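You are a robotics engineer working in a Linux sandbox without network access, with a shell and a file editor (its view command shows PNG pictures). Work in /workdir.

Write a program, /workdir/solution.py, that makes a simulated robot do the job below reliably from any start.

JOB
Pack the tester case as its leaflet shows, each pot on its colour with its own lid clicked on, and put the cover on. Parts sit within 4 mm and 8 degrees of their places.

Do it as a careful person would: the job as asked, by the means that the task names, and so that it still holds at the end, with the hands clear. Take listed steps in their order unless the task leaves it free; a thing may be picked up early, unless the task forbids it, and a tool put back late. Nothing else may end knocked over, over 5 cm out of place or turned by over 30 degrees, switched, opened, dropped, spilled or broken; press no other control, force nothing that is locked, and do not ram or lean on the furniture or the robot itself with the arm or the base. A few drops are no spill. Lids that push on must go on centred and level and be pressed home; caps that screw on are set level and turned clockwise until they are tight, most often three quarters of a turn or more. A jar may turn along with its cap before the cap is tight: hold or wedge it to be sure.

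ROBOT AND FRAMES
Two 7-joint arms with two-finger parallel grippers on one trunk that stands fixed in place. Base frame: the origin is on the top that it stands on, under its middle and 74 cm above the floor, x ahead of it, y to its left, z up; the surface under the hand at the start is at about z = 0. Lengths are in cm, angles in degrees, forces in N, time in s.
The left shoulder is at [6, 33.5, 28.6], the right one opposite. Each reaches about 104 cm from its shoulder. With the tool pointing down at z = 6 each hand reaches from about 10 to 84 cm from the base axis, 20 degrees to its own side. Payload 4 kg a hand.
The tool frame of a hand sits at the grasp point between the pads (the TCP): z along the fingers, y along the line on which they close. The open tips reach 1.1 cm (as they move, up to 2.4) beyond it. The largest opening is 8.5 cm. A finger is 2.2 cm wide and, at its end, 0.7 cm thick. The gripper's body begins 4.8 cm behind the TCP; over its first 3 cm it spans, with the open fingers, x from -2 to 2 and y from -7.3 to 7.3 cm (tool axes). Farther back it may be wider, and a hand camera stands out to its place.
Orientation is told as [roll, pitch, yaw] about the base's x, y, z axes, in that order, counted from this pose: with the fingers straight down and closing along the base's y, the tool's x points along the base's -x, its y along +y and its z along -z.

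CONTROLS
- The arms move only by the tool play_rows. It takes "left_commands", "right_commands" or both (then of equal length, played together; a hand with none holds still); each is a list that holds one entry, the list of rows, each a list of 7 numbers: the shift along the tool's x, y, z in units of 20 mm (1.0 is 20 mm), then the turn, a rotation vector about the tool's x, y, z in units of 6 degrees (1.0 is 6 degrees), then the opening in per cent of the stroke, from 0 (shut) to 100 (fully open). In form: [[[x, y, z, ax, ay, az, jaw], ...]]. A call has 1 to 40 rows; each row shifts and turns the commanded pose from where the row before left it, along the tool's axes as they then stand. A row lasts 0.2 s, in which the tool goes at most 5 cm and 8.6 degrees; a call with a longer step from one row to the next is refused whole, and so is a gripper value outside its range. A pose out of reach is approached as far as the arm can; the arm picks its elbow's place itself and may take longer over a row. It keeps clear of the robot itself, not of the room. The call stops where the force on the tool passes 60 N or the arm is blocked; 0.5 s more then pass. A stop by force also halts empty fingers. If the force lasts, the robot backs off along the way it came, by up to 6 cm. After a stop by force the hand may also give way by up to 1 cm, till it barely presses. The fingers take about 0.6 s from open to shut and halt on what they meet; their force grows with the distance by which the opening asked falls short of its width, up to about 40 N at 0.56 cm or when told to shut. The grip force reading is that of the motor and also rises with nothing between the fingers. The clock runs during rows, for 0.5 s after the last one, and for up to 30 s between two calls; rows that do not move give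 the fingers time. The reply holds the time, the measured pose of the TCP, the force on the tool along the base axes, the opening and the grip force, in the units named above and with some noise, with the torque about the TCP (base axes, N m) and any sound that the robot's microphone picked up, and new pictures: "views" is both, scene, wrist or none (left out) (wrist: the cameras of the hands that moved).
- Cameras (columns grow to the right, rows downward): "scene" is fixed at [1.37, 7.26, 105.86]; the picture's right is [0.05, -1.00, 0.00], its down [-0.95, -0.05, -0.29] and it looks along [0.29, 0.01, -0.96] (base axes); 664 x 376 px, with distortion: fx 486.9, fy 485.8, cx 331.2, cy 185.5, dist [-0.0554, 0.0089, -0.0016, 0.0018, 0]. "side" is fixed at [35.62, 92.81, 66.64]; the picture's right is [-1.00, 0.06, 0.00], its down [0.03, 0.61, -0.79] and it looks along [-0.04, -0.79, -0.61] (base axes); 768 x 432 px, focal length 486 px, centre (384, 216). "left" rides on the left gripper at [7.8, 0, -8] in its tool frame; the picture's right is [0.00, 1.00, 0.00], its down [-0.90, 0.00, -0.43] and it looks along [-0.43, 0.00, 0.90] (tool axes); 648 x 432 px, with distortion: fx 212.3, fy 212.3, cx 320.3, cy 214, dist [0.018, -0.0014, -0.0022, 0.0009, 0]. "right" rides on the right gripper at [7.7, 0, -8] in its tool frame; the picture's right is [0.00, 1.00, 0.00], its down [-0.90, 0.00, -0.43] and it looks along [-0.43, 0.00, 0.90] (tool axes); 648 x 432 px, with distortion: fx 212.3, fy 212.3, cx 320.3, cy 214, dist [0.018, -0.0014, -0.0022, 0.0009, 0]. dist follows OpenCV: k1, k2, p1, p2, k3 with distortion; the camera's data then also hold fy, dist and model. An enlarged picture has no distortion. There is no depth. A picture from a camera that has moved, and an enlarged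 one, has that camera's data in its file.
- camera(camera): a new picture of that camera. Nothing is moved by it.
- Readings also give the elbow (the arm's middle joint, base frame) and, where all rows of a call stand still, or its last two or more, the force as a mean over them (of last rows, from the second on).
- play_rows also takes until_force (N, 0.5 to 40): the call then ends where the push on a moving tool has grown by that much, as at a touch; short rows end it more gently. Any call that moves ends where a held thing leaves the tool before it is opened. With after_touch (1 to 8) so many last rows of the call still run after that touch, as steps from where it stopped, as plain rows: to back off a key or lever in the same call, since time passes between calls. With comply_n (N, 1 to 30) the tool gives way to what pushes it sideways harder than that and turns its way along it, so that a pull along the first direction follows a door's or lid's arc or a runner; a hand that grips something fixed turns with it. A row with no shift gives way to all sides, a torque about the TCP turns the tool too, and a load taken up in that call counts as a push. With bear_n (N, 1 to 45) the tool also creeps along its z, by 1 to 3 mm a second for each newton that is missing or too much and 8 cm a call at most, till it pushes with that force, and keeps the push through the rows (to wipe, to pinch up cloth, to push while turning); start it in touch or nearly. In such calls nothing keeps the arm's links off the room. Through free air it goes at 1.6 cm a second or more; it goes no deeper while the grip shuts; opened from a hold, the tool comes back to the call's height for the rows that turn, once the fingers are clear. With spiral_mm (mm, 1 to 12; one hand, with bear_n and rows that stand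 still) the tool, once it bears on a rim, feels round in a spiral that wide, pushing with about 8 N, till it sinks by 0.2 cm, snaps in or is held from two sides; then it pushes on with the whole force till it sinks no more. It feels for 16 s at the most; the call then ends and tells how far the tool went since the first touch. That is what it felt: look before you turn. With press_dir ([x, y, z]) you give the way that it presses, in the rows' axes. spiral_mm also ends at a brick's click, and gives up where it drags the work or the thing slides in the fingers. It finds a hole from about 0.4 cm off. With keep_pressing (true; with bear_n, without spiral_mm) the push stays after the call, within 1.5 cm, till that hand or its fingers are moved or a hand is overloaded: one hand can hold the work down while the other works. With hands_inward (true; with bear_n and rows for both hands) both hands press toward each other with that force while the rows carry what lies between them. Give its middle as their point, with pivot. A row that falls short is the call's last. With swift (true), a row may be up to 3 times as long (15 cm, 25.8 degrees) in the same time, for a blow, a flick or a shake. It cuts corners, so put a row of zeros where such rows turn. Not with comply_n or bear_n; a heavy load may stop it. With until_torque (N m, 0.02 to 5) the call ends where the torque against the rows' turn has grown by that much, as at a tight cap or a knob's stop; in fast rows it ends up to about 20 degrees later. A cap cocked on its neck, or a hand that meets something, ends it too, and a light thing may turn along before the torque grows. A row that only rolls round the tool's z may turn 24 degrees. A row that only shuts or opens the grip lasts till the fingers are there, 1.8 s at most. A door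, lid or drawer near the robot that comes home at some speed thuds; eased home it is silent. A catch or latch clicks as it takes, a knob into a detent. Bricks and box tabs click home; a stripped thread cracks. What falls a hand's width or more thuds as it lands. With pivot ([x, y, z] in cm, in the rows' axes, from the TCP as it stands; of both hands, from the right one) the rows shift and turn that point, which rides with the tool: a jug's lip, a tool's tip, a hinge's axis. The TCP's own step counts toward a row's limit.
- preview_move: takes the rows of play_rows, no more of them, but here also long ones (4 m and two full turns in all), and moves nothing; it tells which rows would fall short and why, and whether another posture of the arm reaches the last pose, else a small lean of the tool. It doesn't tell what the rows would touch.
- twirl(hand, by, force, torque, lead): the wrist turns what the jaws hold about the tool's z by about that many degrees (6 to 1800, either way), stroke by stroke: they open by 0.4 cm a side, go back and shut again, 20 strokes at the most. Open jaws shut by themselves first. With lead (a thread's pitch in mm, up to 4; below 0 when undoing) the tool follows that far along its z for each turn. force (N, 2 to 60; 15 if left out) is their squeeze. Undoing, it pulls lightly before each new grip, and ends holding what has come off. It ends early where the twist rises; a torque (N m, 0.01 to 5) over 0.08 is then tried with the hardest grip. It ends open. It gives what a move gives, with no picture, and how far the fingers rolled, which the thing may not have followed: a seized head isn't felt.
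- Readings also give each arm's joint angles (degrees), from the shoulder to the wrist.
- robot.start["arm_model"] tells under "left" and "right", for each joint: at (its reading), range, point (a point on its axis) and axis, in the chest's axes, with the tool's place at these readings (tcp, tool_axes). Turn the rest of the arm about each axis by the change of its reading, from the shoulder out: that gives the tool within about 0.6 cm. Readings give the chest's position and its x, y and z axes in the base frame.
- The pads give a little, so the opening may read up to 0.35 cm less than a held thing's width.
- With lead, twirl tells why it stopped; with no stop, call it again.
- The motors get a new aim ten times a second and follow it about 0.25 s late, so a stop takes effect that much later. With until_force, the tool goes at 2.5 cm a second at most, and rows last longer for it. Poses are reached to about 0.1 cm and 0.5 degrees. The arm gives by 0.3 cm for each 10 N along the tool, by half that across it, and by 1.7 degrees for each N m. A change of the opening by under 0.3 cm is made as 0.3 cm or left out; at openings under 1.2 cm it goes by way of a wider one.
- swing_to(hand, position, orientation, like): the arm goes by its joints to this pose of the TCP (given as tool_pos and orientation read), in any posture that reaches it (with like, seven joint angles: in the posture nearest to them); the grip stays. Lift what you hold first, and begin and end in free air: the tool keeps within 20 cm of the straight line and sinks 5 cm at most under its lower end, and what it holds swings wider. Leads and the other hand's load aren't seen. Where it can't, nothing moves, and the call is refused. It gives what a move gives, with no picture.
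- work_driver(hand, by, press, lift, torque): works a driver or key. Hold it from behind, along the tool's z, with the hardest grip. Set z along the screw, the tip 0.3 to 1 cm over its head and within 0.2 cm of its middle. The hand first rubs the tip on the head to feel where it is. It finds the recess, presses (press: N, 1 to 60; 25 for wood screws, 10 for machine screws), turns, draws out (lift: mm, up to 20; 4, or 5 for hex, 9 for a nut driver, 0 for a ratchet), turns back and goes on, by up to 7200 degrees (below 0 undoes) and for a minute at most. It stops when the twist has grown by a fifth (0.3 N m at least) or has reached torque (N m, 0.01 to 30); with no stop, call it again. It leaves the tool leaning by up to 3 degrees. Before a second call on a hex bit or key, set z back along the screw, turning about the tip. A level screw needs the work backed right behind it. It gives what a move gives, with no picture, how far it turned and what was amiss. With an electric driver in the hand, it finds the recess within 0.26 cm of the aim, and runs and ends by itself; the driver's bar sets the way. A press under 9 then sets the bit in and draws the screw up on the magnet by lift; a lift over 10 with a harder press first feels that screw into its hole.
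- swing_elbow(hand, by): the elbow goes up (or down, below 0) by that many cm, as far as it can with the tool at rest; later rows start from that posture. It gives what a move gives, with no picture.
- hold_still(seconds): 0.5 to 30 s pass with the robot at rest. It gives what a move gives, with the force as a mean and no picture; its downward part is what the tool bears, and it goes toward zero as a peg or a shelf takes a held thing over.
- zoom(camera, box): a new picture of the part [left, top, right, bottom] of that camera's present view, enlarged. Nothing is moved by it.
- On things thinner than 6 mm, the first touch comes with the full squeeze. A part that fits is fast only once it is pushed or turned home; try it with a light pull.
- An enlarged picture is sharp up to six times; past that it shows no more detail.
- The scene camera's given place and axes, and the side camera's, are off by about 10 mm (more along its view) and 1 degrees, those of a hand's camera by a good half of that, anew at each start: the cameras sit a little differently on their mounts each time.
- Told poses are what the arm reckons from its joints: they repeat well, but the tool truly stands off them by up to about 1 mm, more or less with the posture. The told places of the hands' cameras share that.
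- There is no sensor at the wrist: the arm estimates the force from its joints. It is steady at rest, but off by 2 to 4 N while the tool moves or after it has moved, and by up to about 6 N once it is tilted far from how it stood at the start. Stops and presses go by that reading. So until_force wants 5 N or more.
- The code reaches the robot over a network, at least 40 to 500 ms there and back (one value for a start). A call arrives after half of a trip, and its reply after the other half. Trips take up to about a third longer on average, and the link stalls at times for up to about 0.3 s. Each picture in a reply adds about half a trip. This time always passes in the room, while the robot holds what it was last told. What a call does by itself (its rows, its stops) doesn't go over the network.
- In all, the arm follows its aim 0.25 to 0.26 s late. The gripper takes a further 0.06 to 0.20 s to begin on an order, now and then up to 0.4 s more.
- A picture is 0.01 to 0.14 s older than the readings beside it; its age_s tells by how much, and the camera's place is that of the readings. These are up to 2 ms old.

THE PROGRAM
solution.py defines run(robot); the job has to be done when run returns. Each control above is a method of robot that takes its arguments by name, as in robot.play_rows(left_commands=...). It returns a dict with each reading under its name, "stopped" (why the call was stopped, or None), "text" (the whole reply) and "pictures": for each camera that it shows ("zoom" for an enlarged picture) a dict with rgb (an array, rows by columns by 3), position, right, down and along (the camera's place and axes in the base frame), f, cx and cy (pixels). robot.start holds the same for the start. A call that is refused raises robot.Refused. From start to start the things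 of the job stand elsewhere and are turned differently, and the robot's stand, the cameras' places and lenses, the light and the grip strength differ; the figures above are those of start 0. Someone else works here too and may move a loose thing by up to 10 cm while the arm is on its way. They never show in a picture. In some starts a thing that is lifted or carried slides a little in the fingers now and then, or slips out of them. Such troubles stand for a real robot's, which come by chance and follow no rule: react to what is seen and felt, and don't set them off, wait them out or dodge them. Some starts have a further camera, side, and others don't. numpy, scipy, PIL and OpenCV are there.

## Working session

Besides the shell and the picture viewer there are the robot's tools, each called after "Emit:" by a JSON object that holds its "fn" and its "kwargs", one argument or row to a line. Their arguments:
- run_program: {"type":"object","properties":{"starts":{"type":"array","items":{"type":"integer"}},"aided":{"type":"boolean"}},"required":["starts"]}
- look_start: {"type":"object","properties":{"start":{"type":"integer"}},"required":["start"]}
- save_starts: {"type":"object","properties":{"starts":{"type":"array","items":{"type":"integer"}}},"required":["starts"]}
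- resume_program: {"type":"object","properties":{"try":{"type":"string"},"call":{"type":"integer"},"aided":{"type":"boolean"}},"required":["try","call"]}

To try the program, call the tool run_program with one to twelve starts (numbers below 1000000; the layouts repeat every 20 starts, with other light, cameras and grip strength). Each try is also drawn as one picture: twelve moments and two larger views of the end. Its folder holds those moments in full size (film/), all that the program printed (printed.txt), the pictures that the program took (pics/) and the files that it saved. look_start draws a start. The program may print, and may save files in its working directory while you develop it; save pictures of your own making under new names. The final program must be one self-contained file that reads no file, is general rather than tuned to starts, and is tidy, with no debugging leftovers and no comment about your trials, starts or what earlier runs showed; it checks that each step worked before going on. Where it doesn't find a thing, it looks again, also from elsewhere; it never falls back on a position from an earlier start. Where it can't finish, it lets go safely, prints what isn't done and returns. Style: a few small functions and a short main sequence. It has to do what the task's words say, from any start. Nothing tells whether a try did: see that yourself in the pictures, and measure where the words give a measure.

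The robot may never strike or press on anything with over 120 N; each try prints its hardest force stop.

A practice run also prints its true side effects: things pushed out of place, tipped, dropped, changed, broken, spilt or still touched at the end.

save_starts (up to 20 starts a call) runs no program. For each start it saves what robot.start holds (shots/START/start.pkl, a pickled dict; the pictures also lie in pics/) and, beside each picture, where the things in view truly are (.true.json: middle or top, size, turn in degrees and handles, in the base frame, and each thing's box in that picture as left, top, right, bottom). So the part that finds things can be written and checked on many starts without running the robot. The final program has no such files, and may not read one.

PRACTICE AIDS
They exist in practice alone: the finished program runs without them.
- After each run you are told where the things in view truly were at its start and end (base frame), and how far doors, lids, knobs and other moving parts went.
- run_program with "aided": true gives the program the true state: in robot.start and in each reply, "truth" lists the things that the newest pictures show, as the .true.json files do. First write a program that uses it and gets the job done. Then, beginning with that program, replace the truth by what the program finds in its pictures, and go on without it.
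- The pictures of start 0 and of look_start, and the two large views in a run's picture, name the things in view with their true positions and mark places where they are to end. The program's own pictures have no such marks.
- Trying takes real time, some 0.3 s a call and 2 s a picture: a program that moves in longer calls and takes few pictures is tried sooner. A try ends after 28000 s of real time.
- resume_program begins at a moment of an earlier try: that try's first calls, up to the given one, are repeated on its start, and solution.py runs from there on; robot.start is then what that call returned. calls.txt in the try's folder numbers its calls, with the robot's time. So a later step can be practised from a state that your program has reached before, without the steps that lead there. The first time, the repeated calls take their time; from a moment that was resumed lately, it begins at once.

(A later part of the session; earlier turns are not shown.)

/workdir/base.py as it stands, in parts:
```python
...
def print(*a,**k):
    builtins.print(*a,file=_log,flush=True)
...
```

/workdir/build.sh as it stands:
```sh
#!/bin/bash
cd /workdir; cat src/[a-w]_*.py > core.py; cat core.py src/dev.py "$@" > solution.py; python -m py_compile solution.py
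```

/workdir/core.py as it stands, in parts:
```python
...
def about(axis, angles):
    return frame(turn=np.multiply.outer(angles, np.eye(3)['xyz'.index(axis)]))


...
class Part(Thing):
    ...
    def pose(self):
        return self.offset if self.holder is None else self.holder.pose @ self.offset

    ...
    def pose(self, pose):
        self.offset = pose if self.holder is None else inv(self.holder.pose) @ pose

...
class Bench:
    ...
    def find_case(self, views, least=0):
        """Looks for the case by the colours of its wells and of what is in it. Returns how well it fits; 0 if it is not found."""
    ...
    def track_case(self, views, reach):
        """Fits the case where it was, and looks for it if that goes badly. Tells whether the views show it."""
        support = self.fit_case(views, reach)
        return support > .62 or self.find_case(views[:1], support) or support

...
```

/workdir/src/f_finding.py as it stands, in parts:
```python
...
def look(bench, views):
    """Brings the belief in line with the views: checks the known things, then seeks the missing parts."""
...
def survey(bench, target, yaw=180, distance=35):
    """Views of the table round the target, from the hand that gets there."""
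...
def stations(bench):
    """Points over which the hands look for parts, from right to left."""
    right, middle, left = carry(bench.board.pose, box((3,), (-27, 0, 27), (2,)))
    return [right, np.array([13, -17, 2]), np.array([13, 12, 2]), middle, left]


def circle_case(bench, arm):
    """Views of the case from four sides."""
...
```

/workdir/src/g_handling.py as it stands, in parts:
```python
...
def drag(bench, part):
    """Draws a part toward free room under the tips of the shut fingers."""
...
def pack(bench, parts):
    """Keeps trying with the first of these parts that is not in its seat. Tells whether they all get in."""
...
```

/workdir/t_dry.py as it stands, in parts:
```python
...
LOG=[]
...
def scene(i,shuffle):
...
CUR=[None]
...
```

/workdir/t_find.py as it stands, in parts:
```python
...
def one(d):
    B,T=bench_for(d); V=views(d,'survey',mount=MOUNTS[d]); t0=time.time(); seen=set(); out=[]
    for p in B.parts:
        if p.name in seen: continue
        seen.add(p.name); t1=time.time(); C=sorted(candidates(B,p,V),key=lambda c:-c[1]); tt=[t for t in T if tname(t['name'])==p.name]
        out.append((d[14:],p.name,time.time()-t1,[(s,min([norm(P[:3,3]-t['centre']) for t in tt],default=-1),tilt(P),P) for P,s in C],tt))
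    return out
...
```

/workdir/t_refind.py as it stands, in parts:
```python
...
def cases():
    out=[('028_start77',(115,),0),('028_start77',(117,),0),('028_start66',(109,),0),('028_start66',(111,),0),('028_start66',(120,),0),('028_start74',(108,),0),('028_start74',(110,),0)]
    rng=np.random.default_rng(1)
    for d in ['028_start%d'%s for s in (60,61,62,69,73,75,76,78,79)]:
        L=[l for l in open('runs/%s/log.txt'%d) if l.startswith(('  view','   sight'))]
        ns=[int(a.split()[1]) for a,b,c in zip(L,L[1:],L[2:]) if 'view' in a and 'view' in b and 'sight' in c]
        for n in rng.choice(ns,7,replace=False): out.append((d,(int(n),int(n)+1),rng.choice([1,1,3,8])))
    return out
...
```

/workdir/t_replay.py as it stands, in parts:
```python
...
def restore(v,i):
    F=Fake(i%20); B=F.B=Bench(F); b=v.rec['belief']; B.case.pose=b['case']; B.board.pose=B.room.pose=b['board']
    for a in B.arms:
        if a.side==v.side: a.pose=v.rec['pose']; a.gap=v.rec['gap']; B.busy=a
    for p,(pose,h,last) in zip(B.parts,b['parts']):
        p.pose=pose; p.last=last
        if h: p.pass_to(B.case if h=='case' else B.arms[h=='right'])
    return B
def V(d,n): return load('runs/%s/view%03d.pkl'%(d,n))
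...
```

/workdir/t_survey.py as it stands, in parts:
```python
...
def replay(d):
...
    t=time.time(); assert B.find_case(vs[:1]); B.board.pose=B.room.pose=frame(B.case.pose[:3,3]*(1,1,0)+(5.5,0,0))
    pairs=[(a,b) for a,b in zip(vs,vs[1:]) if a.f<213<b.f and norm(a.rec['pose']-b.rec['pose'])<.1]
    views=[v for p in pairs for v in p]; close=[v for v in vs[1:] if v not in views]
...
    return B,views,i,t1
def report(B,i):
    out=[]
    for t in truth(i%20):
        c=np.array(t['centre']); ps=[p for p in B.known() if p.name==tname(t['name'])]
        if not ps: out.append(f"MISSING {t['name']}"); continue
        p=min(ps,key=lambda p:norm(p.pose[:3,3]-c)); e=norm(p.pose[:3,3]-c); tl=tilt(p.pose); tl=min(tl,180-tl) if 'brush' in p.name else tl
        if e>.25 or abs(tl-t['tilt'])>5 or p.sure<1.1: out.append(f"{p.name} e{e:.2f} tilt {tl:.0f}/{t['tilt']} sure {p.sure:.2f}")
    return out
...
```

```bash
cd /workdir && cp -r src tmp/src_v9 && ./build.sh && cp core.py tmp/core_v9.py && cat t_replay.py t_dry.py t_survey.py t_drops.py
```

```text
from fake import *
import time,sys
from mont import mont
def restore(v,i):
    F=Fake(i%20); B=F.B=Bench(F); b=v.rec['belief']; B.case.pose=b['case']; B.board.pose=B.room.pose=b['board']
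    for a in B.arms:
        if a.side==v.side: a.pose=v.rec['pose']; a.gap=v.rec['gap']; B.busy=a
    for p,(pose,h,last) in zip(B.parts,b['parts']):
        p.pose=pose; p.last=last
        if h: p.pass_to(B.case if h=='case' else B.arms[h=='right'])
    return B
def V(d,n): return load('runs/%s/view%03d.pkl'%(d,n))
def part(B,n): return [p for p in B.parts if p.name==n][0]
def show(v,B,s=1,extra=()):
    im=img(v,s)
    for t in [B.case]+B.known(): draw(im,v,t,B.things(),s)
    for t in extra: draw(im,v,t,[t],s,(255,0,255))
    return im
def survey_views(d):
    vs=[]; 
    for f in sorted(glob.glob('runs/%s/view*.pkl'%d)):
        r=pickle.load(open(f,'rb'))
        if r['tag']!='start': nxt=f; break
        vs.append(f)
    vs=[load(f) for f in vs]
    out=[]
    for a,b in zip(vs,vs[1:]):
        if a.f<220<b.f and norm(a.told-b.told)<3 and norm(a.rec['pose']-b.rec['pose'])<.1: out+=[a,b]
    return out,load(nxt)
def grid(ims,cols=2,f='tmp/a.png'):
    ims=[cv2.resize(i,(648,432)) for i in ims]; ims+=[ims[0]*0]*(-len(ims)%cols)
    cv2.imwrite(f,np.vstack([np.hstack(ims[k:k+cols]) for k in range(0,len(ims),cols)]))
# dry run of the whole sequence with true poses and no pictures; argv: shuffle(0/1) layouts...
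from t_replay import *
from t_find import tname
import core, types
LOG=[]
core.log=lambda *a:None; core.P6=P6; core.TAG=['']; core.SKIP=[]; core.JOG=lambda *a:0
def scene(i,shuffle):
    F=Fake(i); B=F.B=Bench(F); T=truth(i)
    tt={t['name']:t for t in T}
    sw=[t for t in T if 'brush' in t['name']]
    B.case.pose=frame((np.round((CASE(i)[:3,3]-(1.65,.35,0))/5)*5+(1.65,.35,0))*(1,1,0)); B.board.pose=B.room.pose=B.case.pose@frame([5.5,0,0])
    used=[]
    for p in B.parts:
        tt=[t for t in T if tname(t['name'])==p.name and t not in used]
        if tt: used.append(tt[0]); p.pose=tpose(tt[0])@about('y',90*(tt[0]['tilt']>60))
    for p in B.parts:
        if p.pose is None: p.pose=settled(B,p,B.board.pose[None]@frame([5,-20,0]))[0]; p.pose=next(free_spots(B,p))[0]
    if shuffle:
        R=np.random.default_rng(shuffle*100+i)
        for p in B.parts:
            for k in range(30):
                a=R.random()*7; q=nudge(p.pose,np.r_[R.uniform(3,10)*np.array([np.cos(a),np.sin(a)]),0,0,0,R.uniform(-40,40)]); q=settled(B,p,q[None])[0]
                g=B.clearance(q[None],np.vstack([p.shape.corners,p.shape.dots]),[p,B.board,B.fixed[0]]).min()
                if g>1.5 and q[0,3]>-3 and abs(q[1,3]-B.board.pose[1,3])<43: p.pose=q; break
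    return B,F
import glob
def CASE(i):
    d=[d for d in NEW+DIRS if d.endswith('start%d'%i)][0]
    return pickle.load(open(d+'/scene.pkl','rb'))['case'] if os.path.exists(d+'/scene.pkl') else MOUNTS[d]['case']
def flook(B,views):
    for p in B.parts:
        if p.pose is None and p.last is not None: p.pose=p.last
core.look=flook; Arm.view=lambda *a:None
def fsight(B,arm,p,views): p.held_fit=0
core.sight=fsight; Bench.fit_case=lambda *a:1; core.view_case=lambda *a:[]; Bench.case_fit=0; core.check=lambda *a:None
_play=Arm.play
def play(arm,poses,opening=None,rest=0,**o):
    if o.get('until_force')==6: poses=[raised(poses[-1],.35)]
    _play(arm,poses,opening,rest,**o); arm.snaps=1
    arm.gap=max(arm.opening,CUR[0].width) if arm.opening==0 else arm.opening
Arm.play=play
_read=Arm.read
def read(arm,r):
    g=getattr(arm,'gap',None); _read(arm,r)
    if g is not None: arm.gap=g
Arm.read=read
CUR=[None]
_pick=core.pick
def pick(B,p,*a): CUR[0]=p; return _pick(B,p,*a)
core.pick=pick
_det=Bench.detour
def det(s,arm,ends,*l):
    t=time.time(); r=_det(s,arm,ends,*l); LOG.append(f"{CUR[0] and CUR[0].name[:8]}:{arm.side[0]}{len(r) if r else 'FAIL'}/{time.time()-t:.0f}s"); return r
Bench.detour=det
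_aside=core.set_aside
def aside(B,p,w): r=_aside(B,p,w); LOG.append(f'ASIDE({p.name},{r})'); return r
core.set_aside=aside
if __name__=='__main__':
  sh=int(sys.argv[1])
  for i in map(int,sys.argv[2:]):
    B,F=scene(i,sh); LOG.clear(); t0=time.time(); CUR[0]=B.parts[0]
    left,right=B.arms
    try:
        B.aim(left,(30,12,0),44)
        for arm in (right,left):
            circle_case(B,arm)
            for target in stations(B):
                if (target[1]>-3)==(arm is left) and not survey(B,target): LOG.append('NOSURVEY')
        for p in B.parts:
            if p.name=='cover': survey(B,B.case.pose[:3,3]+(0,0,FOAM_TOP),distance=25)
            q=p.pose[:3,3].copy()
            if not pack(B,B.parts[:B.parts.index(p)+1]): LOG.append(f'NOTDONE {p.name} {q}'); p.pose=B.case.pose@p.seat; p.pass_to(B.case)
        B.use(None)
    except Trouble as e: LOG.append('TROUBLE '+str(e))
    print(i,'%.0fs'%(time.time()-t0),'swings',F.swings,*LOG,flush=True)
# replays the start-up of recorded runs: calibration, board, look
from t_replay import *
from t_find import tname
import core
def startviews(d,B):
    vs=[]
    for f in sorted(glob.glob('runs/%s/view*.pkl'%d)):
        r=pickle.load(open(f,'rb'))
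        if r['tag']!='start': break
        v=load(f); v.arm=B.arms[v.side=='right']; vs.append(v)
    return vs
def replay(d):
    i=int(d.split('start')[1]); F=Fake(i%20); B=F.B=Bench(F); vs=startviews(d,B)[2 if d<'027' else 6:]
    t=time.time(); assert B.find_case(vs[:1]); B.board.pose=B.room.pose=frame(B.case.pose[:3,3]*(1,1,0)+(5.5,0,0))
    pairs=[(a,b) for a,b in zip(vs,vs[1:]) if a.f<213<b.f and norm(a.rec['pose']-b.rec['pose'])<.1]
    views=[v for p in pairs for v in p]; close=[v for v in vs[1:] if v not in views]
    [B.calibrate(views[::2]+close) for _ in range(3)]; B.find_board(views[::2]); t1=time.time()-t
    return B,views,i,t1
def report(B,i):
    out=[]
    for t in truth(i%20):
        c=np.array(t['centre']); ps=[p for p in B.known() if p.name==tname(t['name'])]
        if not ps: out.append(f"MISSING {t['name']}"); continue
        p=min(ps,key=lambda p:norm(p.pose[:3,3]-c)); e=norm(p.pose[:3,3]-c); tl=tilt(p.pose); tl=min(tl,180-tl) if 'brush' in p.name else tl
        if e>.25 or abs(tl-t['tilt'])>5 or p.sure<1.1: out.append(f"{p.name} e{e:.2f} tilt {tl:.0f}/{t['tilt']} sure {p.sure:.2f}")
    return out
if __name__=='__main__':
    for d in sys.argv[1:]:
        B,views,i,t1=replay(d); t=time.time(); look(B,views)
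        print(d,'t %.0f %.0f'%(t1,time.time()-t),'case',P6(B.case.pose)[[0,1,5]],report(B,i),[p.name for p in B.parts if p.pose is None],flush=True)
# benchmark: first two looks after each injected drop
from t_replay import *
import re,core,multiprocessing as mp
NAMES={'cover':'case cover','brush':'mini brush','roller':'mini roller'}
def cases():
    out=[]
    for d in sorted(os.path.basename(x) for x in glob.glob('runs/0*') if 'DROPPED' in (open(x+'/log.txt').read() if os.path.exists(x+'/log.txt') else '')):
        L=open('runs/%s/log.txt'%d).read().split('\n'); name=None; vs=[]; n=0; close=False
        for l in L:
            if l.startswith('DROPPED'): name=re.match(r'DROPPED (.*) d ',l)[1]; n=0; close=False; vs=[]
            elif l.startswith('  view'): vs.append(int(l.split()[1]))
            elif l.startswith('   look') and name:
                if n==0 or close: out.append((d,name,tuple(vs[-2:] if n==0 else vs[-1:]),'near' if close else 'far'))
                if close: name=None
                n+=1; vs=[]; close=found; found=False
            elif l.startswith('   sight') or 'no grip' in l: name=None
            if l.startswith('   found %s'%name): found=True
            elif not l.startswith('   found') and not l.startswith('   lost'): found=False
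    return out
def setup(c):
    d,name,ns,kind=c; vs=[V(d,n) for n in ns]; B=restore(vs[0],int(d.split('start')[1]))
    ps=[p for p in B.parts if p.name==name and p.pose is None and p.last is not None]
    if not ps: return
    p=ps[0]; p.doubt=1.; p.tries=1
    T=[t for v in vs for t in v.rec['truth'] or [] if t['name']==NAMES.get(name,name.replace('pot','tester'))]
    others=[q.pose[:3,3] for q in B.known() if q.name==name]
    T=[t for t in T if all(norm(o-t['centre'])>1.5 for o in others)]
    for q in B.parts: q.sure=1.5
    return B,p,vs,T[0] if T else None
def one(c):
    s=setup(c)
    if s is None: return ''
    B,p,vs,t=s; t0=time.time(); core.RANDOM=np.random.default_rng(SEED); look(B,vs); dt=time.time()-t0
    head='%s %s %s %s'%(c[0][-2:],c[2][-1],c[3],c[1])
    if t is None: return ('? ' if p.pose is not None else '?none ')+head
    if p.pose is None: return 'MISS %s z %.1f tilt %d'%(head,t['centre'][2],t['tilt'])
    e=p.pose[:3,3]-t['centre']; a=tilt(p.pose); b=t['tilt']
    if c[1] in('roller','brush'): a,b=min(a,180-a),min(b,180-b)
    ok=norm(e)<(.6 if c[3]=='far' else .4) and abs(a-b)<(12 if c[3]=='far' else 7)
    return '%s %s sure %.2f err %s z %.1f tilt %d/%d %.0fs'%('ok' if ok else 'BAD',head,p.sure,e,t['centre'][2],a,b,dt)
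SEED=int(os.environ.get('SEED',0))
if __name__=='__main__':
    C=[c for c in cases() if len(sys.argv)<2 or any(w in '%s:%d %s'%(c[0][-2:],c[2][-1],c[1]) for w in sys.argv[1:])]
    t0=time.time()
    with mp.Pool(2) as P: R=P.map(one,C,1)
    for r in R:
        if r and (len(sys.argv)>1 or not r.startswith(('ok','? '))): print(r)
    print({k:sum(r.startswith(k) for r in R) for k in ('ok','BAD','MISS','? ','?none')},'%.0fs'%(time.time()-t0))
```

```bash
cd /workdir && export OMP_NUM_THREADS=1 OPENBLAS_NUM_THREADS=1 && cat > t_same.py <<'E'
# prints fingerprints of vision and planning results, to compare builds
import sys,core,numpy as np
def fp(B): return round(float(sum(np.abs(p.pose).sum()*(k+1) for k,p in enumerate(B.parts) if p.pose is not None)+np.abs(B.case.pose).sum()+np.abs(B.board.pose).sum()),5)
if sys.argv[1]=='v':
    import t_survey,t_drops
    B,views,i,t1=t_survey.replay('031_start104'); core.look(B,views); print('survey',fp(B),t_survey.report(B,i))
    for c in t_drops.cases()[::14]: print(t_drops.one(c).rsplit(' ',1)[0])
    from t_replay import *
    for n in (166,173):
        v=V('031_start106',n); B=restore(v,106); print(B.track_case([v],.4),B.find_case([v]),fp(B))
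else:
    import t_dry
    from t_dry import *
    B,F=scene(4,1); CUR[0]=B.parts[0]; circle_case(B,B.arms[1]); survey(B,stations(B)[3])
    for k,name in ((6,180),(14,180)):
        p=B.parts[k]; p.pose=p.pose@about('x',name)
    for p in B.parts[:8]+B.parts[14:]:
        print(p.name,pack(B,[p]),p.tries,F.swings,np.round(sum(np.abs(a.angles).sum() for a in B.arms),4))
    p=B.parts[9]; drag(B,p); print(np.round(sum(np.abs(a.angles).sum() for a in B.arms),4)); print([l.split('/')[0] for l in LOG])
E
sed -i 's/arm.snaps=1/arm.snapped=True/' t_dry.py
(time python t_same.py v > tmp/same_v_old.txt 2>&1) 2>&1 | grep real & (time python t_same.py p > tmp/same_p_old.txt 2>&1) 2>&1 | grep real; wait; cat tmp/same_?_old.txt
```

```text
real	1m5.298s
real	3m0.966s
red pot True 1 13 575.8032
orange pot True 1 15 586.8409
yellow pot True 1 17 631.8106
green pot True 1 19 560.0841
blue pot True 1 21 545.3652
purple pot True 3 29 794.8007
red lid True 4 38 692.9797
orange lid True 1 40 715.2143
swatch book False 12 76 668.6481
brush True 1 79 734.0184
brush True 1 82 611.4872
cover True 1 84 606.6525
568.4575
['red pot:r3', 'red pot:r3', 'red pot:l4', 'red pot:l3', 'ASIDE(purple pot,True)', 'purple p:r3', 'ASIDE(red lid,True)', 'ASIDE(red lid,True)', 'ASIDE(swatch book,True)', 'swatch b:l3', 'ASIDE(swatch book,True)', 'ASIDE(swatch book,True)', 'ASIDE(swatch book,True)', 'ASIDE(swatch book,True)', 'ASIDE(swatch book,True)', 'ASIDE(swatch book,True)', 'ASIDE(swatch book,True)', 'ASIDE(swatch book,True)', 'ASIDE(swatch book,True)', 'ASIDE(swatch book,True)', 'brush:r3']
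survey 12525.86995 ['roller e0.09 tilt 180/0 sure 1.31', 'roller e0.07 tilt 180/0 sure 1.45', 'cover e0.53 tilt 3/3 sure 1.53']
ok 33 23 far red pot sure 1.32 err [-0.06 -0.04  0.  ] z 1.8 tilt 90/90
ok 33 252 far roller sure 1.50 err [ 0.02 -0.01  0.  ] z 3.4 tilt 0/0
?none 34 114 far blue
ok 37 94 far blue pot sure 1.47 err [-0.16  0.02  0.13] z 5.3 tilt 1/0
MISS 37 195 far roller z 2.4 tilt
BAD 40 270 far swatch book sure 1.31 err [-0.4   0.72 -3.19] z 5.8 tilt 9/47
ok 41 67 near purple pot sure 1.42 err [-0.   -0.08  0.06] z 5.7 tilt 17/18
ok 42 24 near red pot sure 1.29 err [ 0.06 -0.06  0.04] z 2.7 tilt 92/90
ok 42 212 near cover sure 1.31 err [0.26 0.18 0.04] z 7.1 tilt 2/8
True 0.8462047521225559 10271.77064
True 0.9290734288406982 10270.12456
```

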